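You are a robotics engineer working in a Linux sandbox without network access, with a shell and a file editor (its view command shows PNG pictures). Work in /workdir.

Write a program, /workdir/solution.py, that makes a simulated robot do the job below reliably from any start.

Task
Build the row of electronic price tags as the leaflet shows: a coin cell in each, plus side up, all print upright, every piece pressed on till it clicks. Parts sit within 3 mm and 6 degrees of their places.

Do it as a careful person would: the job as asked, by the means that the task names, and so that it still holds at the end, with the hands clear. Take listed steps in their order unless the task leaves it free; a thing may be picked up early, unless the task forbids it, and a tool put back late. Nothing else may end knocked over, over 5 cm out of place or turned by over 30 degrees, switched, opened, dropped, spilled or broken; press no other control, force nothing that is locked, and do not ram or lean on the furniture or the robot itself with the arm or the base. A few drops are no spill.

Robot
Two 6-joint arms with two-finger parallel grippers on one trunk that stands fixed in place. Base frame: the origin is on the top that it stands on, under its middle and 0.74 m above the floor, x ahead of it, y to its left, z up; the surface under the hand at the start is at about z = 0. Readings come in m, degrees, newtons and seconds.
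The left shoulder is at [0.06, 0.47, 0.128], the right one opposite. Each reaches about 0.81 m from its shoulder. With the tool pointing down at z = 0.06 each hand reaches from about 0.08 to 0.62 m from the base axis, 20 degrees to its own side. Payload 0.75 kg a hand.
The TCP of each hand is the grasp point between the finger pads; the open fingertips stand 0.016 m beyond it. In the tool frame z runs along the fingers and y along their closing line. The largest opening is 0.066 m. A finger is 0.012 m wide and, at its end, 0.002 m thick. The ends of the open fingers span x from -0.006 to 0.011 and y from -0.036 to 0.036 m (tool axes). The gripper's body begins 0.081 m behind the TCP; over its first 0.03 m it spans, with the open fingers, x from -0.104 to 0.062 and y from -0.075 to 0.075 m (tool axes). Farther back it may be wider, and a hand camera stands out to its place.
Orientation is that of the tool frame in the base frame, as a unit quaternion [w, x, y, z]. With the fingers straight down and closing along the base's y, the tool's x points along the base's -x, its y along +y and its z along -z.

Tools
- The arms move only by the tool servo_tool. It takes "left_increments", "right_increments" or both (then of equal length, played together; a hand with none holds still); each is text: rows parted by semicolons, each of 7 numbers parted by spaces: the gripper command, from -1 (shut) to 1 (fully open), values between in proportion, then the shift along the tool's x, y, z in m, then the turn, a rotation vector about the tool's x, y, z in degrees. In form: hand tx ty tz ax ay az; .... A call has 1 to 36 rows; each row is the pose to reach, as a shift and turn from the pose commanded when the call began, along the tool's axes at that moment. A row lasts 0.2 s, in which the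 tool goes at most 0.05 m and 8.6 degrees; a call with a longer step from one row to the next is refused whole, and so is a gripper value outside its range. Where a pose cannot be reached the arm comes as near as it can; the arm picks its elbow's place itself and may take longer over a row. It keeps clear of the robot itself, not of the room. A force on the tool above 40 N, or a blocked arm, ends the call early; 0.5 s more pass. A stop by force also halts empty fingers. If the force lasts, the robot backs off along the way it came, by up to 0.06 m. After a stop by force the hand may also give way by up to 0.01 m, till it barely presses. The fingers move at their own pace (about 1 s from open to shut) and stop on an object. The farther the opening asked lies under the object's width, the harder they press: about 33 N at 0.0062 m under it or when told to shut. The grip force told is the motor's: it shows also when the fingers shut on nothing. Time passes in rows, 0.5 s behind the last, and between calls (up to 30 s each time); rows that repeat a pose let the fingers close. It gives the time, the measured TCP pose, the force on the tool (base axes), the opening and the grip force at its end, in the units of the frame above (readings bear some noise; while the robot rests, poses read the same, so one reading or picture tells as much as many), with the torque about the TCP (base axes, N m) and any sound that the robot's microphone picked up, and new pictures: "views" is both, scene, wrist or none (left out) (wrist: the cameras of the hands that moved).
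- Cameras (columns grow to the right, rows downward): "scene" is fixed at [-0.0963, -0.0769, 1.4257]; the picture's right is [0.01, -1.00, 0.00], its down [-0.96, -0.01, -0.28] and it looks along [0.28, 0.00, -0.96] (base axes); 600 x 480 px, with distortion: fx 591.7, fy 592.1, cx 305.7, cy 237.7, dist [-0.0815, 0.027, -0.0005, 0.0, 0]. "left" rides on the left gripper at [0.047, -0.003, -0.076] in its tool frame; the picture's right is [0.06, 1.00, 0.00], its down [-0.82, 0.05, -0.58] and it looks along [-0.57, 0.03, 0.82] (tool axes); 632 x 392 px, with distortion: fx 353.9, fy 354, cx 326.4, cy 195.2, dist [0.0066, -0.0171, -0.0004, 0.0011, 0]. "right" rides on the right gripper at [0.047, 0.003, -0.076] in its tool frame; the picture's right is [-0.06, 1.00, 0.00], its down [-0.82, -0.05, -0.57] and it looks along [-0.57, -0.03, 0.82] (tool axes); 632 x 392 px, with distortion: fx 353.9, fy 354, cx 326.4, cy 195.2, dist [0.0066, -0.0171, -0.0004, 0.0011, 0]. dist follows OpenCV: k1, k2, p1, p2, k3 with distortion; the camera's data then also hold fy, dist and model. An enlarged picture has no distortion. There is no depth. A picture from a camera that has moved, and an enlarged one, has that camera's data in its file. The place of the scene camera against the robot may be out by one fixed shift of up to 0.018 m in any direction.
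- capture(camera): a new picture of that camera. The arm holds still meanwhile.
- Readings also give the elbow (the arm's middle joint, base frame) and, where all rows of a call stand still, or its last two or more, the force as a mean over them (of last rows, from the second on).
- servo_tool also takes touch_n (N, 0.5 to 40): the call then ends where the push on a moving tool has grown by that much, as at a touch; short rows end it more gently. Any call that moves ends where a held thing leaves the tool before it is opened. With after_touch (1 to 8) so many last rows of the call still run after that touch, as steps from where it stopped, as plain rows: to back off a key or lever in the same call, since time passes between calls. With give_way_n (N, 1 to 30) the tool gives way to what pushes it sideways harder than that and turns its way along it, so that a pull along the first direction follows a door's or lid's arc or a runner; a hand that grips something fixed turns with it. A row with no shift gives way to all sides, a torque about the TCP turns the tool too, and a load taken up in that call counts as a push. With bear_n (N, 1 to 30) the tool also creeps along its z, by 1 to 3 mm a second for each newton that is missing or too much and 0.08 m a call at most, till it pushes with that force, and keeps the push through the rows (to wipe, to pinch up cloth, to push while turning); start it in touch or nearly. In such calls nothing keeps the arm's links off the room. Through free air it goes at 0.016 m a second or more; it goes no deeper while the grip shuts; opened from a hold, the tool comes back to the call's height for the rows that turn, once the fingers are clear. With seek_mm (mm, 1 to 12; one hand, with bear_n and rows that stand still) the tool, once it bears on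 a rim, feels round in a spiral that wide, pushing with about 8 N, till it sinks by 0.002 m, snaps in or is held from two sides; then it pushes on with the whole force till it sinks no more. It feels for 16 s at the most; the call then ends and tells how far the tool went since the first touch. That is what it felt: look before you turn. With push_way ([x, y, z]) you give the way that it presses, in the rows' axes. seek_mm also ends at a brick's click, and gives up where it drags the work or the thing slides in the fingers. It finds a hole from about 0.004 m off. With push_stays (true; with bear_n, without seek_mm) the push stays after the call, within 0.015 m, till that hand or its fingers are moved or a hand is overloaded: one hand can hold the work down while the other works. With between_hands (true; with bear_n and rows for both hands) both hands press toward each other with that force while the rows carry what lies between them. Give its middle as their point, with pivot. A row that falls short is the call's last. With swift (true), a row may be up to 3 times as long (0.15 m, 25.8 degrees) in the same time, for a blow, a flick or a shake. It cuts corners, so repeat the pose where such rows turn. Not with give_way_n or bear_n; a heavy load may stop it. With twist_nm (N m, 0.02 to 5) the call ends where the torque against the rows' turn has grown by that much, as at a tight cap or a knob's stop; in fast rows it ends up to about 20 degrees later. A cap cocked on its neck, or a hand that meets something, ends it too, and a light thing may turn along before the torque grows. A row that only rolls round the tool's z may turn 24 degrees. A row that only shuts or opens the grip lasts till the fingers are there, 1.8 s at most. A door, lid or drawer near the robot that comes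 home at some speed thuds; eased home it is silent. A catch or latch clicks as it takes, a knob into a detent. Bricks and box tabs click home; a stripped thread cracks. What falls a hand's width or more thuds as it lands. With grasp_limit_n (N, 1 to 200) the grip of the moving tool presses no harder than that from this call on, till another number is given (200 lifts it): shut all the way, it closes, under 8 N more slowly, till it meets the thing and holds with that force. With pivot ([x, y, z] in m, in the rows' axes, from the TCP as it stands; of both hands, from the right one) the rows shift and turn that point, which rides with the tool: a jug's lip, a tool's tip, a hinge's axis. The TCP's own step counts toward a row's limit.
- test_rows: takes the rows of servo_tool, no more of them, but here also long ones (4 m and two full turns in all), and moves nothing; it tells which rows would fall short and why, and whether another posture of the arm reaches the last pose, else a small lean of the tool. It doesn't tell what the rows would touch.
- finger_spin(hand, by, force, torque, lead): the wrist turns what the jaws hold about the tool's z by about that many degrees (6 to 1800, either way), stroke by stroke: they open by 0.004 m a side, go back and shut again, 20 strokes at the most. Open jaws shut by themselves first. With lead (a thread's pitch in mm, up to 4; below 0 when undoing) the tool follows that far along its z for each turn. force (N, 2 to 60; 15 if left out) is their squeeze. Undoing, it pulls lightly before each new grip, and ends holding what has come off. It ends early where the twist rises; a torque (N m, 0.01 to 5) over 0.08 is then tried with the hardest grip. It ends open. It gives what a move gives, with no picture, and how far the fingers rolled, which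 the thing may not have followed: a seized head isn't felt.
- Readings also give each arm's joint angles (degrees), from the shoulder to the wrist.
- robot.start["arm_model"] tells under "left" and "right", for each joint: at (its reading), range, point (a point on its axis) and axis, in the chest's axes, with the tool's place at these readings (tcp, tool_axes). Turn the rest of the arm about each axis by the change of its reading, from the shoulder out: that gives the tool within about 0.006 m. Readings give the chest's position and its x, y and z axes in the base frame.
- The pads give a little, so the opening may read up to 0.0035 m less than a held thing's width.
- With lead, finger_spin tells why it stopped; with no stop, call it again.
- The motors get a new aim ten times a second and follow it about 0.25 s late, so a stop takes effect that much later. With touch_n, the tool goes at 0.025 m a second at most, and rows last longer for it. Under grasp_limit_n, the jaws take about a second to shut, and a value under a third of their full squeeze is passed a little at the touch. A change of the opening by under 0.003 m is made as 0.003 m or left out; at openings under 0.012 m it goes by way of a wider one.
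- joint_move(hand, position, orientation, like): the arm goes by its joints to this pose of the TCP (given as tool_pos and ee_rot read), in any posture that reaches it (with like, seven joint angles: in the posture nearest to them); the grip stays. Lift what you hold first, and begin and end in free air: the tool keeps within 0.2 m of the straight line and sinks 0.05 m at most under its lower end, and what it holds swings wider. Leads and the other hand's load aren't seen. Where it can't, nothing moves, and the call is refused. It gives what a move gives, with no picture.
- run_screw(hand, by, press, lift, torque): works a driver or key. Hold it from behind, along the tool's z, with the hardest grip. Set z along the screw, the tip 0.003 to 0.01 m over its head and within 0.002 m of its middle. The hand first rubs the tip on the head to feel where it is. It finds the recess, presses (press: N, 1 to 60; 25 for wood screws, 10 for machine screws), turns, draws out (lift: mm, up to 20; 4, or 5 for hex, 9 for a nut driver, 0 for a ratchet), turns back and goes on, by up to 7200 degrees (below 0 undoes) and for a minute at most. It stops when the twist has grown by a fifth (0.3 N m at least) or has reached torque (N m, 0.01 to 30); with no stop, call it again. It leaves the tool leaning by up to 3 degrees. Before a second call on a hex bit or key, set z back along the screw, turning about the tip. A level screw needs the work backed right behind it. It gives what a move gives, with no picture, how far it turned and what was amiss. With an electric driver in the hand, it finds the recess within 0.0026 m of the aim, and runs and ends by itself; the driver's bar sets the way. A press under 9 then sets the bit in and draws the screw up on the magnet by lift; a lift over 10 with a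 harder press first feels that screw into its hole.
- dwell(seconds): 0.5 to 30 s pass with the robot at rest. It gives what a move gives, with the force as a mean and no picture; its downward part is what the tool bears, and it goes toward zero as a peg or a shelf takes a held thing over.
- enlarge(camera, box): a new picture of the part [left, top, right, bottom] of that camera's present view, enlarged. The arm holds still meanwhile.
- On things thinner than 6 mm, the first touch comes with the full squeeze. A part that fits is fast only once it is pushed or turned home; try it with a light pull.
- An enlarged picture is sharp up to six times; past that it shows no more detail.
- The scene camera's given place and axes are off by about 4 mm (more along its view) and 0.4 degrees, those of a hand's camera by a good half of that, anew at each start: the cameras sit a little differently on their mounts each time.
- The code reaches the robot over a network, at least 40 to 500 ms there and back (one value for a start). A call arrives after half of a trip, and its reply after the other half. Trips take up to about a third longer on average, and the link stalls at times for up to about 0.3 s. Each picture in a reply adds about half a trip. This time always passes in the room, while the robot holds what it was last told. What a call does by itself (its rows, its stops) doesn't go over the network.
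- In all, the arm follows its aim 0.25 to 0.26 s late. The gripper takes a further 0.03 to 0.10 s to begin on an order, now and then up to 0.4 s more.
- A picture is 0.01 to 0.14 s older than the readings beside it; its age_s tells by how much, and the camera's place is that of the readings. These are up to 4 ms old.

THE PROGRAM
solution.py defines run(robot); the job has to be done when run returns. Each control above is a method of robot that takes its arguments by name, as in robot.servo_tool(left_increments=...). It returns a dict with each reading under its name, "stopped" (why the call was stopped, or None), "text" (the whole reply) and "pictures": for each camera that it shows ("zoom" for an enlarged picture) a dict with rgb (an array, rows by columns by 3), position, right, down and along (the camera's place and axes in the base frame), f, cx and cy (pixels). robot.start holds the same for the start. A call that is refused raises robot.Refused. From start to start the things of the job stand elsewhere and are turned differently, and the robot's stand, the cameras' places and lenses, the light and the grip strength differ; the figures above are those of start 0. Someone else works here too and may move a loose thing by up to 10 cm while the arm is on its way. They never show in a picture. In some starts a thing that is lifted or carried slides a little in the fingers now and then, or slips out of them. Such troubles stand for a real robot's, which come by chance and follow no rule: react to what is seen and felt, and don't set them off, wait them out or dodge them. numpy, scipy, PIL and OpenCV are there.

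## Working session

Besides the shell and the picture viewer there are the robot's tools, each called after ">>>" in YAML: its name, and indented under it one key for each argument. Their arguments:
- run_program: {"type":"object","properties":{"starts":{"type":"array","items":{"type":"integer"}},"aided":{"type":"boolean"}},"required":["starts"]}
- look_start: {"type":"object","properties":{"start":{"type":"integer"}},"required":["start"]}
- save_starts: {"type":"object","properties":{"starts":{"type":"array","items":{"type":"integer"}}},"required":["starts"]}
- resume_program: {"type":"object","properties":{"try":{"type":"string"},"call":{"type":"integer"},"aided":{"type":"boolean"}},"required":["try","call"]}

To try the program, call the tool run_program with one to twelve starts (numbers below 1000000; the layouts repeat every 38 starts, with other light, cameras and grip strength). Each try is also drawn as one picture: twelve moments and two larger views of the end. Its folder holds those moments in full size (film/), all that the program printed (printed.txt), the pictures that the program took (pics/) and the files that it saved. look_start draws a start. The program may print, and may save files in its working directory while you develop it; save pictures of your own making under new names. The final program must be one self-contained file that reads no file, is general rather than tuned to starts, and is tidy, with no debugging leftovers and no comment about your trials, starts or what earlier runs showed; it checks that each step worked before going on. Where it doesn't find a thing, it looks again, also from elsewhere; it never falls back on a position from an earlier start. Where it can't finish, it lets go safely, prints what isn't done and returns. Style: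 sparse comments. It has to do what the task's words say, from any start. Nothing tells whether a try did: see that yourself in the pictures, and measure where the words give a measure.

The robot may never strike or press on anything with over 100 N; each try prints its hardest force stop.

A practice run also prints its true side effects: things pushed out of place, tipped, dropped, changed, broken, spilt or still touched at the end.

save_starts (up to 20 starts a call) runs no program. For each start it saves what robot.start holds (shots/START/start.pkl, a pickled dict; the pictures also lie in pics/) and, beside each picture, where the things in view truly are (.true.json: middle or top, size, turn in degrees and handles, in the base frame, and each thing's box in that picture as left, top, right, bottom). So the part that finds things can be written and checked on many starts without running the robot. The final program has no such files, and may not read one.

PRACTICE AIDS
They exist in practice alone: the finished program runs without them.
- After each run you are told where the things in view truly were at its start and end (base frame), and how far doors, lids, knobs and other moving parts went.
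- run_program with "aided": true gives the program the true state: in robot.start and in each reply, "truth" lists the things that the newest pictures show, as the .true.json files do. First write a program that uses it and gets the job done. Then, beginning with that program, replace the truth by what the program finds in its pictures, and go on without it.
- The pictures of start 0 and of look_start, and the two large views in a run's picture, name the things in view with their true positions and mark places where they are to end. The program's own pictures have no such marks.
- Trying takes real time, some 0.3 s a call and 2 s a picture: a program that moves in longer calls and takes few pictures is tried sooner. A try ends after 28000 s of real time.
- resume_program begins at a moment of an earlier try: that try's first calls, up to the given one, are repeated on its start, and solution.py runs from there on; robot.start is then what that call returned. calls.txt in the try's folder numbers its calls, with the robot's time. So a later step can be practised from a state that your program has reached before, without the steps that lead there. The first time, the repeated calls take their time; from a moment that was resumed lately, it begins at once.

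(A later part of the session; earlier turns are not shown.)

```bash
cd /workdir; cat src/a_base.py src/b_models.py src/c_fit.py
```

```text
"""Builds the row of electronic price tags with two arms and their hand cameras."""
from itertools import product

import cv2
import numpy as np
from scipy import linalg, ndimage, special
from scipy.spatial.transform import Rotation

MM = 0.001
DEG = np.pi / 180
EX, EY, EZ = np.eye(3)
RNG = np.random.default_rng(0)
norm = np.linalg.norm


# ---------------------------------------------------------------- poses

def rot(v):
    return Rotation.from_rotvec(v).as_matrix()


def rotvec(R):
    return Rotation.from_matrix(R[:3, :3]).as_rotvec()


def rz(a):
    c, s = np.cos(a), np.sin(a)
    return np.array([[c, -s, 0], [s, c, 0], [0, 0, 1]])


def ry(a):
    c, s = np.cos(a), np.sin(a)
    return np.array([[c, 0, s], [0, 1, 0], [-s, 0, c]])


def pose(p=(0, 0, 0), R=None):
    T = np.eye(4)
    T[:3, 3] = p
    if R is not None:
        T[:3, :3] = R
    return T


def flat(x, y, z=0.0, yaw=0.0):
    return pose((x, y, z), rz(yaw))


def inv(T):
    return pose(-T[:3, :3].T @ T[:3, 3], T[:3, :3].T)


def apply(T, P):
    return np.asarray(P) @ T[:3, :3].T + T[:3, 3]


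def twist(x):
    return pose(x[:3], rot(x[3:]))


def offset(A, B):
    """Shift and turn from A to B in A's axes."""
    D = inv(A) @ B
    return np.r_[D[:3, 3], rotvec(D)]


def adjoint(T):
    """Maps a small motion in T's own axes to one in the outer axes."""
    A = np.zeros((6, 6))
    A[:3, :3] = A[3:, 3:] = T[:3, :3]
    A[:3, 3:] = np.cross(T[:3, 3], T[:3, :3].T).T
    return A


def raised(T, dz):
    return pose(EZ * dz) @ T


def yaw_of(T):
    return np.arctan2(T[1, 0], T[0, 0])


def tilt_of(T):
    return np.arccos(np.clip(T[2, 2], -1, 1))


HALF_TURN = flat(0, 0, 0, np.pi)


def first(items):
    return items[0]


def wrap(a):
    return (a + np.pi) % (2 * np.pi) - np.pi


def spread(xy, z, tilt, yaw):
    """Covariance of a pose from deviations in mm and degrees."""
    return np.diag([xy * MM, xy * MM, z * MM, tilt * DEG, tilt * DEG, yaw * DEG]) ** 2


def grid(xs, ys, z=0.0):
    return np.stack(np.meshgrid(xs, ys, z, indexing="ij"), -1)[:, :, 0]


# ---------------------------------------------------------------- shapes of the parts
# Part frame: origin under the middle, x to the row's right, y to the print's top. Sizes in mm.

COLOUR = {k: np.array(v, float) for k, v in dict(
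    wood=(180, 130, 82), mat=(60, 60, 57), stand=(88, 86, 82), paper=(215, 203, 185),
    rib=(140, 150, 182), floor=(118, 127, 156), white=(200, 192, 172), tray=(172, 164, 148),
    ring=(50, 48, 48), board=(38, 108, 52), chip=(38, 34, 32), gold=(215, 175, 75),
    screen=(185, 183, 163), header=(58, 56, 54), plus=(88, 86, 82), pink=(210, 70, 128),
    yellow=(220, 184, 48), orange=(215, 108, 42), green=(52, 135, 66), red=(180, 42, 36),
    black=(52, 51, 50), post=(34, 33, 32), star=(215, 150, 50), steel=(-1, -0.95, -0.87)).items()}
SHINES = (55, 190)  # steel mirrors the room: its colour is a negative share of either of these
SIDE_SHADE = 0.62


def box(x0, x1, y0, y1, z0, z1, colour):
    return np.array([x0, y0, z0]) * MM, np.array([x1, y1, z1]) * MM, None, colour


def tube(x, inner, outer, z0, z1, colour):
    return box(x - outer, x + outer, -outer, outer, z0, z1, colour)[:2] + (inner * MM, colour)


def frame(hx, hy, wall, z0, z1, colour):
    return [box(-hx, hx, hy - wall, hy, z0, z1, colour), box(-hx, hx, -hy, wall - hy, z0, z1, colour),
            box(-hx, wall - hx, -hy, hy, z0, z1, colour), box(hx - wall, hx, -hy, hy, z0, z1, colour)]


class Shape:
    """Upright boxes and tubes, with points along their edges; blurs only add colour."""

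    def __init__(self, solids, blurs=()):
        edges = [e for s in solids for e in self.edges_of(*s[:3])]
        self.sharp, self.blurs = solids, blurs
        self.solids = solids = [*solids, *blurs]
        self.lo = np.array([s[0] for s in solids])
        self.hi = np.array([s[1] for s in solids])
        self.colours = np.array([COLOUR[s[3]] for s in solids])
        self.size = self.hi.max(0) - self.lo.min(0)
        self.corners = np.array([(-1, -1, 0), (1, -1, 0), (1, 1, 0), (-1, 1, 0)]) * self.size / 2
        self.points = np.vstack([e[0] for e in edges])
        self.tangents = np.vstack([e[1] for e in edges])

    def with_part(self, kind, at):
        """This shape with a part fixed on it, less what the part hides. A cell has play, so it is a blur."""
        part = SHAPES[kind]
        sharp, blurs = ([s for s in own if (np.abs(np.array(s[:2]) - at)[:, :2] > part.size[:2] / 2 - MM).any()]
                        + [(lo + at, hi + at, *rest) for lo, hi, *rest in added]
                        for own, added in zip((self.sharp, self.blurs), ((), part.sharp[:1]) if kind == "cell" else (part.sharp, part.blurs)))
        return Shape(sharp, blurs)

    @staticmethod
    def edges_of(lo, hi, inner):
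        levels = (lo[2], hi[2]) if hi[2] - lo[2] > 1.2 * MM else (hi[2],)
        if inner is not None:
            a = np.arange(48) * np.pi / 24
            c, s, mid = np.cos(a), np.sin(a), (lo + hi) / 2
            for r in filter(None, (inner, (hi[0] - lo[0]) / 2)):
                for z in levels:
                    yield np.c_[mid[0] + r * c, mid[1] + r * s, z + 0 * a], np.c_[-s, c, 0 * a]
            return
        for k in range(3):
            n = int((hi[k] - lo[k]) / (1.7 * MM))
            if n < (4 if k == 2 else 2):
                continue
            along = np.linspace(lo[k], hi[k], n + 2)[1:-1]
            ends = [(lo[0], hi[0]), (lo[1], hi[1]), levels]
            ends[k] = (0,)
            for corner in [(x, y, z) for x in ends[0] for y in ends[1] for z in ends[2]]:
                t = np.eye(3)[k]
                yield corner + along[:, None] * t, np.tile(t, (n, 1))

    def cast(self, origin, rays):
        """Distance and colour of each ray's first hit; inf where it misses."""
        rays = np.where(np.abs(rays) < 1e-9, 1e-9, rays)
        best, colour = np.full(len(rays), np.inf), np.zeros((len(rays), 3))
        recip = 1 / rays.T
        for (lo, hi, inner, _), tint in zip(self.solids, self.colours):
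            a, b = (lo - origin)[:, None] * recip, (hi - origin)[:, None] * recip
            near, far = np.minimum(a, b), np.maximum(a, b)
            enter, leave = near.max(0), far.min(0)
            if inner is not None:
                o, d2 = (origin - (lo + hi) / 2)[:2], (rays[:, :2] ** 2).sum(1)
                mid = -(rays[:, :2] @ o) / d2
                miss2 = o @ o - mid ** 2 * d2
                half, hole = (np.sqrt(np.maximum(r * r - miss2, 0) / d2) for r in ((hi[0] - lo[0]) / 2, inner))
                enter, leave = np.maximum(near[2], mid - half), np.minimum(far[2], mid + half)
                enter = np.where(np.abs(enter - mid) < hole, mid + hole, enter)
            hit = (enter < leave) & (enter > 0) & (enter < best)
            best[hit] = enter[hit]
            colour[hit] = tint * np.where(enter[hit] > near[2][hit], SIDE_SHADE, 1.0)[:, None]
        return best, colour


RAIL_FLOOR, CELL_SEAT, FRONT_SEAT, RING_X, STAND_PLATE, STAND_TOP = 4.0, 3.0, 9.0, -12.0, 5.0, 13.5
TAG_X, STOP_X, CELL_X = (-135.0, -57.0, 57.0, 135.0), (-185.0, 185.0), (-75.0, -25.0, 25.0, 75.0)
RIB_X = [side * x for x in (18, 96, 174, 196) for side in (-1, 1)]
FRONTS = ("orange", "green", "red", "black")
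SHAPES = {
    "rail": Shape([box(-198.6, 198.6, -22.1, 22.1, 0, 3.65, "floor"),
                   box(-198.6, 198.6, 20.2, 22.5, 3.65, 6.3, "rib"), box(-198.6, 198.6, -22.5, -20.2, 3.65, 6.3, "rib")]
                  + [box(x - 2.1, x + 2.1, -20.2, 20.2, 3.65, 6, "rib") for x in RIB_X]),
    "back": Shape(frame(36, 19, 2, 0, 10.75, "white")
                  + [box(-34, 34, -17, 17, 0, 2, "tray"), tube(RING_X, 12.9, 15.05, 2, 5.6, "ring"),
                     tube(RING_X, 0, 12.91, 2, 3, "white"), box(-19, -5, -2.45, 2.45, 2.5, 3.1, "gold"),
                     box(5.35, 33.45, -15.1, 15.1, 2, 3.8, "board"), box(13.6, 24.15, -5.35, 4.9, 3.8, 3.9, "chip")]),
    "cell": Shape([tube(0, 0, 12.07, 0.4, 4.8, "steel"),
                   box(-4.8, 4.8, 1.8, 4.5, 4.8, 5, "plus"), box(-1.35, 1.35, -1.7, 8, 4.8, 5, "plus")]),
    "stand": Shape([box(-100, 100, -20, 20, 0, STAND_PLATE, "stand")] + [tube(x, 0, 8.5, STAND_PLATE, STAND_TOP, "post") for x in CELL_X]),
    "flag": Shape([box(-15, 15, -19.1, 19.1, 0, 15.5, "pink"), box(-14.3, 14.3, 15.5, 18.1, 15.5, 15.6, "white")],
                  [tube(0, 0, 10.5, 15.5, 15.6, "star")]),
    "stop": Shape([box(-7.65, 7.65, -18.85, 18.85, 0, 15.3, "yellow")]),
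    **{colour: Shape([box(-35.95, 35.95, -18.85, 18.85, 2, 8.5, colour), box(-33.2, 33.2, -16.2, 16.2, 0, 2, colour),
                      box(-30.1, 30.1, -14.6, 5.75, 8.2, 8.6, "screen"), box(-30.1, 30.1, 5.75, 14.55, 8.2, 8.6, "header")])
       for colour in FRONTS},
}


def family(kind):
    return FRONTS if kind in FRONTS else (kind,)


def from_above(shape, P):
    """Heights and colours of the shape over these points; the height is -inf beside it."""
    far, colour = shape.cast(EZ * 100, P - EZ * 100)
    return 100 - 100 * far, np.maximum(colour, -SHINES[1] * colour)


# ---------------------------------------------------------------- fitting shapes to a picture

TIP = np.array([0.003, 0, 0.016])
# One finger's outline in the tool frame, y counted from its pad.
FINGER = np.array([[-13, 0, -52], [-1.9, 0, 16], [8.3, 0, 16], [8.5, 2, 16], [13.7, 24.7, -19.5],
                   [17, 26, -19.5], [17, 90, -19.5], [-13, 90, -52]]) * MM


def finger_outlines(gap):
    return [(FINGER + EY * gap / 2) * (1, side, 1) for side in (1, -1)]


class View:
    """A hand camera's picture. Poses in it are in the tool frame."""

    def __init__(self, picture, mount, gap):
        self.rgb = picture["rgb"].astype(np.float32)
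        self.f = np.array([picture["f"], picture.get("fy", picture["f"])])
        self.centre = np.array([picture["cx"], picture["cy"]])
        self.dist = np.array(picture.get("dist", np.zeros(5)), float)
        self.gap = gap
        self.sharp = cv2.GaussianBlur(self.rgb, (0, 0), 0.7)
        self.soft = cv2.GaussianBlur(self.rgb, (0, 0), 2.5)
        self.set_mount(mount)

    def set_mount(self, mount):
        self.mount, self.to_camera = mount, inv(mount)
        hidden = np.zeros(self.rgb.shape[:2], np.uint8)
        for outline in finger_outlines(self.gap):
            Q = apply(self.to_camera, outline)
            cv2.fillPoly(hidden, [np.int32(Q[:, :2] / Q[:, 2:] * self.f + self.centre)], 1)
        hidden[[0, -1]] = hidden[:, [0, -1]] = 1
        self.clear = cv2.distanceTransform(1 - hidden, cv2.DIST_L2, 3)

    def project(self, P):
        Q = apply(self.to_camera, P)
        z = np.maximum(Q[..., 2], 1e-3)
        x, y = np.clip(Q[..., 0] / z, -1.5, 1.5), np.clip(Q[..., 1] / z, -1.5, 1.5)
        k1, k2, p1, p2, k3 = self.dist
        r2 = x * x + y * y
        k = 1 + r2 * (k1 + r2 * (k2 + r2 * k3))
        return np.stack([x * k + 2 * p1 * x * y + p2 * (r2 + 2 * x * x),
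                         y * k + p1 * (r2 + 2 * y * y) + 2 * p2 * x * y], -1) * self.f + self.centre

    @staticmethod
    def read(image, uv):
        return cv2.remap(image, uv.astype(np.float32), None, cv2.INTER_LINEAR)

    def sees(self, uv, margin=4):
        u = np.clip(uv[..., 0], 0, self.clear.shape[1] - 1).astype(int)
        v = np.clip(uv[..., 1], 0, self.clear.shape[0] - 1).astype(int)
        return self.clear[v, u] > margin


def contrast(a, b):
    return 2 * (a - b) / (a + b + 16)


def visible_edges(view, shape, T, others=()):
    """Edge points that show, with the colour steps expected across them over wood and over the mat."""
    P, t = apply(T, shape.points), shape.tangents @ T[:3, :3].T
    eye = view.mount[:3, 3]
    far = norm(P - eye, axis=1)
    ray = (P - eye) / far[:, None]
    across = np.cross(ray, t)
    length = norm(across, axis=1)
    index = np.flatnonzero(view.sees(view.project(P)) & (far < 0.55) & (length > 0.3) & (RNG.random(len(P)) < length * 0.16 / far + 0.15))
    P, far, ray, across = P[index], far[index], ray[index], across[index] / length[index, None]
    rays = np.vstack([ray + across * px / view.f[0] for px in (0.05, -0.05, 1.5, -1.5)])
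    depth, colour = shape.cast(apply(inv(T), eye), rays @ T[:3, :3])
    depth, colour = depth.reshape(4, -1), colour.reshape(4, -1, 3)
    keep = (np.abs(depth[:2].min(0) - far) < 0.5 * MM) & (np.abs(colour[0] - colour[1]).sum(1) > 0.5)
    P, index, across, ray, far = P[keep], index[keep], across[keep], ray[keep], far[keep]
    depth, colour, keep = depth[2:, keep], colour[2:, keep], np.ones(len(P), bool)
    rays = np.vstack([ray + across * px / view.f[0] for px in (1.5, -1.5, 4, -4)])
    for other, To in others:
        hit, tint = other.cast(apply(inv(To), eye), rays @ To[:3, :3])
        hit, tint = hit.reshape(4, -1), tint.reshape(4, -1, 3)
        keep &= hit[2:].min(0) > far - 2.5 * MM
        colour, depth = np.where((hit[:2] < depth)[..., None], tint[:2], colour), np.minimum(depth, hit[:2])
    steps = []
    for ground in ("wood", "mat"):
        for shine in SHINES if (colour < 0).any() else SHINES[:1]:
            sides = np.where(np.isinf(depth)[..., None], COLOUR[ground] * 0.85, np.maximum(colour, -shine * colour))
            steps.append(contrast(sides[0], sides[1]))
    steps = np.stack(steps, 1)
    keep &= norm(steps, axis=2).max(1) > 0.15
    return shape.points[index[keep]], shape.tangents[index[keep]], across[keep] @ T[:3, :3], steps[keep]


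class Edges:
    """How well the picture shows each expected edge, at offsets along the edge's normal."""

    def __init__(self, view, T, points, tangents, across, steps, reach):
        P, R = apply(T, points), T[:3, :3]
        self.uv = uv = view.project(P)
        moves = np.stack([view.project(P + R[:, k] * 1e-5) - uv for k in range(3)], -1) / 1e-5
        along = np.einsum("nik,nk->ni", moves, tangents)
        along /= norm(along, axis=1)[:, None]
        normal = np.c_[-along[:, 1], along[:, 0]]
        pull = np.einsum("ni,nik->nk", normal, moves)
        sign = np.sign((pull * across).sum(1))[:, None]
        self.normal, pull = normal * sign, pull * sign
        self.J = np.c_[pull, np.cross(points, pull)]
        self.reach = reach
        grid = uv[:, None] + np.arange(-reach - 1, reach + 2)[:, None] * self.normal[:, None]
        line = sum(view.read(view.sharp, grid + k * along[:, None]) for k in (-2, 0, 2)) / 3
        slope = line[:, 2:] - line[:, :-2]
        level = view.read(view.soft, grid[:, 1:-1]) + 8
        size = norm(steps, axis=2) + 1e-6
        way = steps / size[..., None]
        step = slope / level
        match = np.einsum("nkc,ngc->nkg", step, way)
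        stray = np.sqrt(np.maximum((step ** 2).sum(2)[..., None] - match ** 2, 0))
        score = np.clip(match - 0.6 * stray, 0, None) / (0.18 * size[:, None] + 0.03)
        ground = score.argmax(2)[..., None]
        self.score = np.tanh(score.max(2)) * view.sees(grid[:, 1:-1], 3)
        self.raw = np.take_along_axis(np.einsum("nkc,ngc->nkg", slope, way), ground, 2)[..., 0]

    def peaks(self):
        a, b, c = self.raw[:, :-2], self.raw[:, 1:-1], self.raw[:, 2:]
        is_peak = (b > a) & (b >= c)
        place = np.arange(1 - self.reach, self.reach) + 0.5 * (c - a) / np.where(is_peak, 2 * b - a - c, np.inf)
        return place, self.score[:, 1:-1] * is_peak

    def search(self, root):
        """The best small motion by ever narrower random draws; root is the prior's square root."""
        A, rows = self.J @ root, np.arange(len(self.J))
        drawn, width = np.zeros((1, 6)), np.eye(6) * 1.2
        for count, blur in ((1500, 0.16), (700, 0.1), (500, 0.06), (400, 0.04), (300, 0.02)):
            table = ndimage.maximum_filter1d(self.score, 1 + 2 * int(blur * self.reach), axis=1)
            table = ndimage.gaussian_filter1d(table, 0.7 + blur * self.reach / 2, axis=1)
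            table[:, [0, -1]] = 0
            x = np.vstack([drawn, drawn[RNG.integers(len(drawn), size=count)] + RNG.normal(size=(count, 6)) @ width])
            k = np.clip(np.rint(x @ A.T).astype(int) + self.reach, 0, 2 * self.reach)
            value = table[rows, k].mean(1) - 0.004 * (x ** 2).sum(1)
            drawn = x[np.argsort(-value)[:20]]
            width = np.linalg.cholesky(np.linalg.inv(A.T @ A / len(A) / (blur * self.reach / 2.5) ** 2 + 4 * np.eye(6))).T
        return root @ drawn[0]

    def refine(self, prior, mean):
        place, weight = self.peaks()
        x = np.zeros(6)
        for sigma in (2.2, 1.6, 1.2, 0.9, 0.8, 0.7):
            near = weight * np.exp(-0.5 * ((place - (self.J @ x)[:, None]) / sigma) ** 2)
            total = near.sum(1) + 1e-9
            w = total / (total + 0.15) / 2.0
            info, pull = self.J.T @ (self.J * w[:, None]), self.J.T @ (w * (near * place).sum(1) / total)
            x = np.linalg.solve(info + prior, pull + prior @ mean)
        self.found = (weight * (np.abs(place - (self.J @ x)[:, None]) < 1.5)).max(1) > 0.25
        return x, info, pull - info @ x


class Fit:
    """Pose of a shape in a view, near a guess of known covariance; wider adds to that about the middle of what shows."""

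    def __init__(self, view, shape, guess, cov, wider=np.zeros((6, 6)), others=()):
        self.T, self.quality, self.count = guess, 0.0, 0
        for stage in range(4):
            if stage < 3:
                seen = visible_edges(view, shape, self.T, others)
            if len(seen[0]) < 12:
                self.quality = 0.0
                return
            middle = adjoint(pose(seen[0].mean(0)))
            if stage == 0:
                cov = cov + middle @ wider @ middle.T
                root, few = np.linalg.cholesky(cov), [a[::1 + len(a) // 400] for a in seen]
                reach = 2.5 * norm(Edges(view, self.T, *few, 2).J @ root, axis=1).mean()
                x = Edges(view, self.T, *few, int(np.clip(reach, 8, 70))).search(root)
            else:
                self.edges = Edges(view, self.T, *seen, 7)
                x, info, pull = self.edges.refine(np.linalg.inv(cov), offset(self.T, guess))
                crosswise = self.edges.found[np.abs(seen[1][:, 1]) > 0.7]
                self.quality = min(self.edges.found.mean(), 0.15 + (crosswise.sum() + 3) / (len(crosswise) + 3))
                self.count = len(seen[0])
            self.T = self.T @ twist(x)
        cov = np.linalg.inv(info + np.linalg.inv(spread(50, 50, 50, 50)))
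        ray, extent = seen[0].mean(0) - apply(inv(self.T), view.mount[:3, 3]), np.ptp(seen[0], axis=0).max()
        # The errors along one long edge don't average out.
        self.rest, self.noise = cov @ pull, cov * np.clip(extent / 0.05, 1, 4) + middle @ spread(0.15, 0.15, 0, 0.15) @ middle.T
        self.depth_noise = middle @ spread(0, 0, 0.4, 0) @ middle.T
        self.depth_noise[:3, :3] += np.outer(ray, ray) * (norm(ray) / view.f[0] / min(shape.size.max(), 0.07)) ** 2


def top_of(view, kind, G):
    """The colours seen at points all over a part's top, its own colours there, and which of them show."""
    shape = SHAPES[kind]
    P = grid(*(np.linspace(-0.47, 0.47, n) * size for n, size in zip((30, 30), shape.size))).reshape(-1, 3)
    height, colours = from_above(shape, P)
    uv = view.project(apply(G, P + np.maximum(height, 0)[:, None] * EZ))
    return view.read(view.sharp, uv[None])[0], colours, view.sees(uv) & (height > 0)


def likeness(view, kind, G):
    seen, own, shown = top_of(view, kind, G)
    return np.corrcoef(seen[shown].ravel(), own[shown].ravel())[0, 1] if shown.mean() > 0.3 else 0.0


def uprightness(view, kind, G):
    """Above 0 if the part lies as G says, below 0 if it lies half a turn round."""
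    seen, own, shown = top_of(view, kind, G)
    both = shown & shown[::-1]
    seen, own = (seen - seen[::-1])[both], (own - own[::-1])[both]
    return np.sum(seen * own) / (norm(seen) * norm(own) + 3e4)


def hue_errors(view, G):
    """How ill each front's colour, with any glare, explains the frame seen round a screen."""
    seen, own, shown = top_of(view, FRONTS[0], G)
    rim, screen = (seen[shown & (own == COLOUR[name]).all(1)] for name in (FRONTS[0], "screen"))
    if min(len(rim), len(screen)) < 25:
        return 0.0
    ratio = (np.median(rim, axis=0) + 1) / (np.percentile(screen, 75, axis=0) + 1)
    glare = np.geomspace(25, 900, 24)[:, None] - 40
    errors = [ratio - (COLOUR[name] + glare) / (COLOUR["screen"] + glare) for name in FRONTS]
    return np.min(np.std(errors, axis=2) + 0.15 * np.abs(np.mean(errors, axis=2)), axis=1)


def roundness(view, G):
    """How well a cell's outline shows round the origin of G."""
    uv = view.project(apply(G, np.array([np.outer(np.arange(10.8, 13.5, 0.4) * MM, rz(a)[:, 0]) for a in np.arange(48) * np.pi / 24])))
    shade = np.log(view.read(view.sharp, uv).mean(2) + 8)
    return np.sum(np.tanh(4 * np.abs(shade[:, 2:] - shade[:, :-2]).max(1)) * view.sees(uv).all(1))


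def cell_shift(view, G):
    """How far a cell whose plus sign shows in a tag lies from the holder at G, or None."""
    bar, half, aside, top, step = 1.35 * MM, 4.8 * MM, 3.15 * MM, 4.8 * MM, 0.25 * MM
    P, square = grid(np.arange(-96, 161) * step, np.arange(-96, 97) * step, top), grid(*[np.arange(-24, 25) * step] * 2)
    uv, centres, best = view.project(apply(G, P)), P[24:-24, 24:-24].reshape(-1, 3), (0.0,)
    shown = cv2.blur(np.float32(view.sees(uv)), (41, 41))[24:-24, 24:-24] > 0.9
    shade = np.log(view.read(view.sharp, uv).mean(2) + 8)
    shade -= cv2.GaussianBlur(shade, (0, 0), 6)
    for yaw in np.arange(-45, 45) * DEG if shown.any() else ():
        Q = np.sort(np.abs(square @ rz(yaw))[..., :2])
        cross = np.float32(special.expit(np.maximum(Q[..., 0] - bar, Q[..., 1] - half) / (0.2 * MM)))
        score = shown * cv2.matchTemplate(shade, cross - cv2.GaussianBlur(cross, (0, 0), 6), cv2.TM_CCOEFF_NORMED)
        best = max(best, (score.max(), yaw, *centres[score.argmax(), :2]))
    trace("   plus", round(best[0], 2))
    if best[0] < 0.58:
        return None
    # The sign lies off the cell's middle, toward any one of its four arms.
    middles = [best[2:] - rz(yaw)[:2, 1] * aside for yaw in best[1] + np.arange(4) * np.pi / 2]
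    return max(middles, key=lambda at: roundness(view, G @ flat(*at, top)))
```

```bash
cd /workdir; cat src/d_belief.py src/e_arm.py src/f_room.py
```

```text
# ---------------------------------------------------------------- what is known of the things and the arms

class Belief:
    """One Kalman filter over the arms' own errors and the poses of all things."""

    def __init__(self):
        self.P, self.members = np.zeros((0, 0)), []

    def add(self, member, cov):
        member.index = np.arange(len(self.P), len(self.P) + len(cov))
        self.P = linalg.block_diag(self.P, cov)
        self.members.append(member)

    def rows(self, *blocks):
        H = np.zeros((6, len(self.P)))
        for index, block in blocks:
            H[:, index] += block
        return H

    def spread(self, H):
        return H @ self.P @ H.T

    def assign(self, index, H, noise):
        """The errors at index become H times all errors, plus noise."""
        cross = H @ self.P
        self.P[index], self.P[:, index] = cross, cross.T
        self.P[np.ix_(index, index)] = cross @ H.T + noise

    def loosen(self, index, noise):
        self.P[np.ix_(index, index)] += noise

    def surprise(self, H, residual, noise):
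        return residual @ np.linalg.solve(self.spread(H) + noise, residual)

    def update(self, H, residual, noise):
        cross = self.P @ H.T
        gain = np.linalg.solve(H @ cross + noise, cross.T).T
        self.P -= gain @ cross.T
        self.P = (self.P + self.P.T) / 2
        step = gain @ residual
        for member in self.members:
            member.correct(step[member.index])


class Thing:
    """T is in the base frame, or in the frame of its carrier: an arm's tool or another thing."""

    def __init__(self, belief, kind, T, cov, carrier=None):
        self.belief, self.kind, self.shape, self.T, self.carrier = belief, kind, SHAPES[kind], T, carrier
        self.merit, self.upright, self.hues, self.shifts = 0.0, 0.1, np.zeros(len(FRONTS)), 0
        belief.add(self, cov)

    def correct(self, step):
        self.T = self.T @ twist(step)

    @property
    def pose(self):
        return self.T if self.carrier is None else self.carrier.pose @ self.T

    def turn_round(self):
        self.T, self.upright = self.T @ HALF_TURN, -self.upright
        self.belief.assign(self.index, self.belief.rows((self.index, adjoint(HALF_TURN))), 0)

    def recognise(self, view, G):
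        """Adds a view's say on its colour and on which way up its print lies."""
        weight = min(1, 0.15 / norm(G[:3, 3] - view.mount[:3, 3]))
        self.upright += weight * uprightness(view, self.kind, G)
        if self.kind in FRONTS:
            self.hues += weight * hue_errors(view, G)
            self.kind = FRONTS[self.hues.argmin()]
            self.shape = SHAPES[self.kind]

    def settle(self):
        if self.upright < 0:
            self.turn_round()

    def near(self, point, distance):
        return norm(np.maximum(np.abs(apply(inv(self.pose), point)) - self.shape.size / 2, 0)[:2]) < distance

    def slopes(self):
        H = self.belief.rows((self.index, np.eye(6)))
        return H if self.carrier is None else H + adjoint(inv(self.T)) @ self.carrier.slopes()

    def seen_from(self, other):
        G = inv(other.pose) @ self.pose
        return G, self.slopes() - adjoint(inv(G)) @ other.slopes()

    def hand_over(self, carrier, noise):
        self.T, H = (self.pose, self.slopes()) if carrier is None else self.seen_from(carrier)
        self.carrier = carrier
        self.belief.assign(self.index, H, noise)

    def reset(self, T, cov, carrier=None):
        self.T, self.carrier = T, carrier
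        self.belief.assign(self.index, self.belief.rows(), cov)


# ---------------------------------------------------------------- the arms

OPEN = 0.066
PAD_END = 0.0015  # the pads touch this much sooner than the nominal fingertips


def grip_for(gap):
    return float(np.clip(2 * gap / OPEN - 1, -1, 1))


class Mishap(Exception):
    """A step went wrong, and the job may go on once the arm is free."""


class Linkage:
    LOW = np.array([-170, -100, 16, -170, -100, -172]) * DEG
    HIGH = np.array([170, 68, 175, 170, 123, 172]) * DEG

    def __init__(self, start, hand):
        model = start["arm_model"][hand]
        points = np.array(model["point"] + [model["tcp"]])[[1, 3, 5, 7]]
        links = np.diff(points, axis=0)
        self.shoulder = points[0] + start["chest position"]
        self.upper, self.fore, self.hand = norm(links, axis=1)
        self.crank = np.arctan2(np.cross(EZ, links[0]) @ model["axis"][1], links[0, 2]) - model["at"][1] * DEG

    def chain(self, q):
        """Tool pose, and a point and the direction of each joint's axis."""
        waist = rz(q[0])
        forearm = waist @ ry(q[1] + q[2])
        rolled = forearm @ rz(q[3])
        R = rolled @ ry(q[4]) @ rz(q[5])
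        elbow = self.shoulder + waist @ ry(q[1] + self.crank)[:, 2] * self.upper
        wrist = elbow + forearm[:, 2] * self.fore
        return (pose(wrist + R[:, 2] * self.hand, R), np.array([self.shoulder] * 2 + [elbow] + [wrist] * 3),
                np.array([EZ, waist[:, 1], waist[:, 1], forearm[:, 2], rolled[:, 1], R[:, 2]]))

    def forward(self, q):
        return self.chain(q)[0]

    def jacobian(self, q):
        """Motion of the tool in its own axes for each joint."""
        T, points, axes = self.chain(q)
        return np.c_[np.cross(axes, T[:3, 3] - points) @ T[:3, :3], axes @ T[:3, :3]].T

    def inverse(self, T):
        w = T[:3, 3] - T[:3, 2] * self.hand - self.shoulder
        d, a, b = norm(w), self.upper, self.fore
        bend = np.arccos(np.clip((d * d - a * a - b * b) / (2 * a * b), -1, 1))
        lift = np.arctan2(np.hypot(w[0], w[1]), w[2]) - np.arctan2(b * np.sin(bend), a + b * np.cos(bend))
        waist = np.arctan2(w[1], w[0])
        W = (rz(waist) @ ry(lift + bend)).T @ T[:3, :3]
        return np.array([waist, lift - self.crank, bend + self.crank, np.arctan2(W[1, 2], W[0, 2]),
                         np.arccos(np.clip(W[2, 2], -1, 1)), np.arctan2(W[2, 1], -W[2, 0])])

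    def sweep(self, q0, q1):
        """Joint rows between two postures, with the TCP on an arc round the shoulder."""
        ends = [self.forward(q)[:3, 3] - self.shoulder for q in (q0, q1)]
        a, b = (np.array([np.arctan2(p[1], p[0]), np.hypot(p[0], p[1]), p[2]]) for p in ends)
        turn = norm(self.jacobian((q0 + q1) / 2)[3:] @ (q1 - q0))
        count = int(max(norm((b - a) * (max(a[1], b[1]), 1, 1)) / 0.036, turn / (7 * DEG))) + 1
        rows = []
        for t in np.linspace(0, 1, count + 1)[1:]:
            T, (turn, reach, height) = self.forward(q0 + (q1 - q0) * t), a + (b - a) * t
            T[:3, 3] = self.shoulder + rz(turn) @ (reach, 0, height)
            rows.append(self.inverse(T))
        return rows


class Arm:
    """Its errors are fixed joint offsets, play that changes as it moves, and the camera's seat."""
    OFFSET = np.array([1.0, 0.8, 0.8, 2.0, 1.5, 3.0]) * DEG
    PLAY = np.array([0.2, 0.2, 0.25, 0.3, 0.3, 0.3]) * DEG
    FRICTION = np.array([0.27, 0.7, 0.35, 0.12, 0.15, 0.22]) * DEG
    STIFFNESS = np.array([43, 265, 227, 14, 37, 10.0])

    def __init__(self, robot, hand, belief):
        self.robot, self.hand, self.belief = robot, hand, belief
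        self.side = 1 if hand == "left" else -1
        self.link = Linkage(robot.start, hand)
        self.offsets, self.play, self.q = np.zeros(6), np.zeros(6), None
        self.held, self.held_width, self.touching, self.astray = None, 0.0, False, True
        self.clicks = self.touches = 0
        picture = robot.start["pictures"][hand]
        axes = Rotation.from_matrix(np.c_[picture["right"], picture["down"], picture["along"]]).as_matrix()
        self.mount = pose(-EZ * PAD_END) @ inv(self.read_pose(robot.start)) @ pose(picture["position"], axes)
        seat = adjoint(self.mount) @ spread(1.7, 2.5, 0.2, 0.2) @ adjoint(self.mount).T
        belief.add(self, linalg.block_diag(np.diag(self.OFFSET ** 2), np.diag(self.PLAY ** 2), seat))
        self.note(robot.start)
        self.aim, self.grip = self.q, 1.0
        self.lag = np.array([self.FRICTION, -self.FRICTION]) + np.array([0, 0.2, 0.55, 0, -0.1, 0]) * DEG

    def correct(self, step):
        self.offsets, self.play = self.offsets + step[:6], self.play + step[6:12]
        self.mount = twist(step[12:]) @ self.mount

    @property
    def error(self):
        return self.offsets + self.play

    @property
    def pose(self):
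        return self.link.forward(self.q + self.error)

    def slopes(self):
        J = self.link.jacobian(self.q + self.error)
        return self.belief.rows((self.index[:6], J), (self.index[6:12], J))

    def read_pose(self, reply):
        turn = Rotation.from_quat(np.roll(reply[self.hand + "_ee_rot"], -1))
        return pose(reply[self.hand + "_tool_pos"], turn.as_matrix())

    def note(self, reply):
        q = self.link.inverse(self.read_pose(reply))
        if self.q is not None:
            moved = np.abs(q - self.q)
            keep = np.exp(-(moved + 0.05 * moved.sum()) / (12 * DEG))
            self.play = self.play * keep
            index = self.index[6:12]
            self.belief.assign(index, self.belief.rows((index, np.diag(keep))), np.diag(self.PLAY ** 2 * (1 - keep ** 2)))
        self.q, self.reply, self.gap = q, reply, reply[self.hand + "_finger_gap"]
        self.listen(reply)

    def listen(self, reply):
        heard = " ".join(line for line in reply["text"].splitlines() if line.startswith("heard"))
        self.clicks += ("snap" in heard or "click" in heard) - ("pop" in heard)

    @property
    def slipped(self):
        return self.held is not None and self.gap < self.held_width * 0.7

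    def sync(self, lift):
        """Rises a little by a move after which the commanded pose is known; a stretched arm also draws in."""
        here = self.link.forward(self.q)
        inward = (self.link.shoulder - here[:3, 3]) * (1, 1, 0)
        goals = [pose(inward * share + EZ * lift) @ here for share in np.linspace(0, 0.1, 11)]
        T = next((T for T in goals if self.link.inverse(T)[2] > 25 * DEG), goals[-1])
        turn = np.roll(Rotation.from_matrix(T[:3, :3]).as_quat(), 1)
        self.note(self.robot.joint_move(hand=self.hand, position=T[:3, 3].tolist(), orientation=turn.tolist(),
                                        like=list(self.reply[self.hand + "_joint angles"])))
        self.aim, self.astray, self.touching = self.link.inverse(T), False, False

    def rows_for(self, aims):
        start = self.link.forward(self.aim)
        rows = [np.r_[self.grip, offset(start, self.link.forward(q)) / np.repeat([1, DEG], 3)] for q in aims]
        return {self.hand + "_increments": ";".join(" ".join(f"{v:.6f}" for v in row) for row in rows)}

    def servo(self, aims, grip=None, **options):
        """Plays rows of commanded joint angles; False if it was stopped."""
        self.grip = self.grip if grip is None else grip
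        for first in range(0, len(aims), 36):
            chunk = aims[first:first + 36]
            self.note(self.robot.servo_tool(**self.rows_for(chunk), **options))
            self.aim = self.q if self.reply["stopped"] else chunk[-1]
            if self.slipped or "out of reach" in self.reply["text"] or self.reply["stopped"] and not self.touching:
                self.astray = True
                raise Mishap("the part slipped" if self.slipped else "the arm was held up")
            if self.reply["stopped"]:
                return False
        return True

    def aim_for(self, q, way=0):
        """The command that brings the joints to q against weight and friction, moving that way."""
        reach = norm((self.link.chain(q)[1][3] - self.link.shoulder)[:2])
        return q - self.lag.mean(0) + way * (self.lag[0] - self.lag[1]) / 2 - np.eye(6)[1] * 1.9 * DEG * reach

    def follow(self, path, grip=None):
        """Moves along rows of joint readings."""
        aims, slack, way, before = [], self.q, np.zeros(6), self.q
        for q in path:
            slack = np.clip(slack, q - 0.1 * DEG, q + 0.1 * DEG)
            way = (q - slack) / (0.1 * DEG)
            aims.append(self.aim_for(q, way))
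        if not self.servo(self.subdivided(aims + [aims[-1], self.aim_for(path[-1])]), grip):
            return False
        miss = np.clip(self.q - path[-1], -0.7 * DEG, 0.7 * DEG)
        if not self.touching:
            self.lag += 0.3 * miss * np.array([way < -0.9, way > 0.9]) * (np.abs(self.q - before) > 0.05 * DEG)
        return True

    def push(self, q, force):
        """Leans on what lies under the tool with about this force (base axes), from the posture q."""
        torque = self.link.jacobian(q)[:3].T @ (self.link.forward(q)[:3, :3].T @ force)
        aim = self.aim_for(q, np.clip(torque, -1, 1)) + torque / self.STIFFNESS
        return self.servo(self.subdivided(list(np.linspace(self.aim, aim, 6)[1:]) + [aim] * 3))

    def set_gap(self, gap):
        return self.servo([self.aim], grip=grip_for(gap))

    def subdivided(self, aims):
        rows, last = [], self.aim
        for q in aims:
            step = offset(self.link.forward(last), self.link.forward(q))
            count = int(max(norm(step[:3]) / 0.045, norm(step[3:]) / (8 * DEG))) + 1
            rows += list(np.linspace(last, q, count + 1)[1:])
            last = q
        return rows

    def joints_for(self, T):
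        return self.link.inverse(T) - self.error

    def straight(self, T, step=0.02, **options):
        start = self.pose
        change = offset(start, T)
        count = int(max(norm(change[:3]) / step, norm(change[3:]) / (5 * DEG))) + 1
        return self.follow([self.joints_for(start @ twist(change * t)) for t in np.linspace(0, 1, count + 1)[1:]], **options)

    def view(self):
        reply = self.robot.capture(camera=self.hand)
        self.listen(reply)
        return View(reply["pictures"][self.hand], self.mount, self.gap)


# ---------------------------------------------------------------- keeping clear of the room

MAP_STEP = 0.003
MAP_X, MAP_Y = np.arange(-0.15, 0.72, MAP_STEP), np.arange(-0.75, 0.75, MAP_STEP)
BOARD_TOP, BOARD_SLOPE = 0.265, np.tan(18 * DEG)
# Balls round the gripper: centre in the tool frame, and radius.
GRIPPER = np.array([(x, y, z, r) for z in (-0.09, -0.12) for x, y, r in (
    (-0.094, 0.02, 0.01), (-0.094, -0.02, 0.01), (-0.06, 0, 0.025), (0.052, 0.02, 0.012), (0.052, -0.02, 0.012),
    (0, 0.06, 0.02), (0, -0.06, 0.02))] + [(0.005, y, -0.02, 0.01) for y in (-0.045, 0.045)] + [(0, 0, -0.16, 0.045)])
# The same for the robot's own guard, which keeps the gripper off the arm's base.
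HULL = np.array([(x, side * y, z, r) for side in (1, -1) for x, y, z, r in (
    (1, 36, -30, 10), (17, 54, -70, 0), (-81, 31, -115, 1), (-95, 30, -154, 2), (45, 3, -83, 4), (44, 33, -118, 3),
    (-4, 46, -87, 18), (-12, 0, -151, 30))]) * MM


def cells_of(P):
    index = np.rint((P[..., :2] - (MAP_X[0], MAP_Y[0])) / MAP_STEP).astype(int)
    return np.clip(index[..., 0], 0, len(MAP_X) - 1), np.clip(index[..., 1], 0, len(MAP_Y) - 1)


def paint(mask, thing, value):
    cv2.fillConvexPoly(mask.view(np.uint8), np.int32(cells_of(apply(thing.pose, thing.shape.corners)))[::-1].T.copy(), value)


class Room:
    """Boards that lean back behind the work, side walls, the mast and the arms' bases."""

    def __init__(self, shoulders):
        self.shoulders = shoulders
        self.front = np.full(len(MAP_Y), 0.36)
        self.sides = [shoulders[1][1] - 0.15, shoulders[0][1] + 0.15]
        self.bare = np.zeros((len(MAP_X), len(MAP_Y)), bool)

    def learn(self, wood, things):
        """The room reaches as far as the table's top and the things on it were seen."""
        labels = ndimage.label(ndimage.binary_opening(wood, iterations=2))[0]
        self.bare = labels == np.bincount(labels.ravel(), minlength=2)[1:].argmax() + 1
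        table = self.bare.copy()
        for thing in things:
            paint(table, thing, 1)
        far = ndimage.maximum_filter1d((table * MAP_X[:, None]).max(0), 7)
        self.front = np.maximum(ndimage.minimum_filter1d(far, 21), 0.36)
        wide = MAP_Y[table.sum(0) > 20]
        self.sides = [np.min(wide - 0.01, initial=-0.6), np.max(wide + 0.01, initial=0.6)]

    def clearance(self, arm, q):
        T, points, _ = arm.link.chain(q)
        shoulder, elbow, wrist = points[[0, 2, 3]]
        corner = shoulder + rz(q[0]) @ ry(q[1])[:, 2] * arm.link.upper * np.cos(arm.link.crank)
        x, y, z = np.vstack([apply(T, GRIPPER[:, :3]), wrist, (2 * wrist + elbow) / 3, corner]).T
        radius = np.r_[GRIPPER[:, 3], 0.045, 0.04, 0.04]
        board = np.maximum((np.interp(y, MAP_Y, self.front) + z * BOARD_SLOPE - x) * 0.95, z - BOARD_TOP)
        room = np.min([board, y - self.sides[0], self.sides[1] - y, np.hypot(x, y) - 0.025], axis=0) - radius
        hull = apply(T, HULL[:, :3])
        out = norm(hull[:, :2] - shoulder[:2], axis=1)
        base = (np.minimum(np.maximum(out - 0.127, hull[:, 2] - 0.086), out - 0.06) - HULL[:, 3]).min() - 0.007
        return min(room.min(), 1.5 * base, 4 * base, (z - radius)[:14].min() - 0.015)

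    def ease(self, arm, T):
        """How well the tool can work at T: 0 at best, below -3 not at all."""
        q = arm.link.inverse(T)
        margin = np.minimum(q - arm.link.LOW, arm.link.HIGH - q).min()
        if margin < 7 * DEG or abs(q[3]) > 80 * DEG or abs(q[0]) > 120 * DEG:
            return -9.0
        return -max(0, 1 - self.clearance(arm, q) / 0.03) * 2 - max(0, 1 - (q[2] / DEG - 23) / 22)

    def route(self, arm, goal):
        """Joint rows to the goal, by way of points nearer the base where the direct sweep is tight."""
        link, start, best = arm.link, arm.q + arm.error, None

        def drawn(q, by):
            T = link.forward(q)
            out = (T[:3, 3] - link.shoulder) * (1, 1, 0)
            T[:3, 3] += out * (np.clip(0.31, norm(out) - by, norm(out) + by) / norm(out) - 1)
            return link.inverse(T)

        enough = min(0.025, self.clearance(arm, start) - 0.002, self.clearance(arm, goal) - 0.002)
        for first, last in ((0, 0), (0.05, 0), (0, 0.05), (0.06, 0.06), (0.12, 0.03), (0.03, 0.12), (0.12, 0.12), (0.3, 0.3)):
            vias = [start] + [drawn(q, by) for q, by in ((start, first), (goal, last)) if by] + [goal]
            rows = [q for a, b in zip(vias, vias[1:]) for q in link.sweep(a, b)]
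            room = min(self.clearance(arm, q) for q in rows)
            if best is None or room > best[0] + 0.002:
                best = room, rows
            if room > enough:
                break
        return [q - arm.error for q in best[1]]
```

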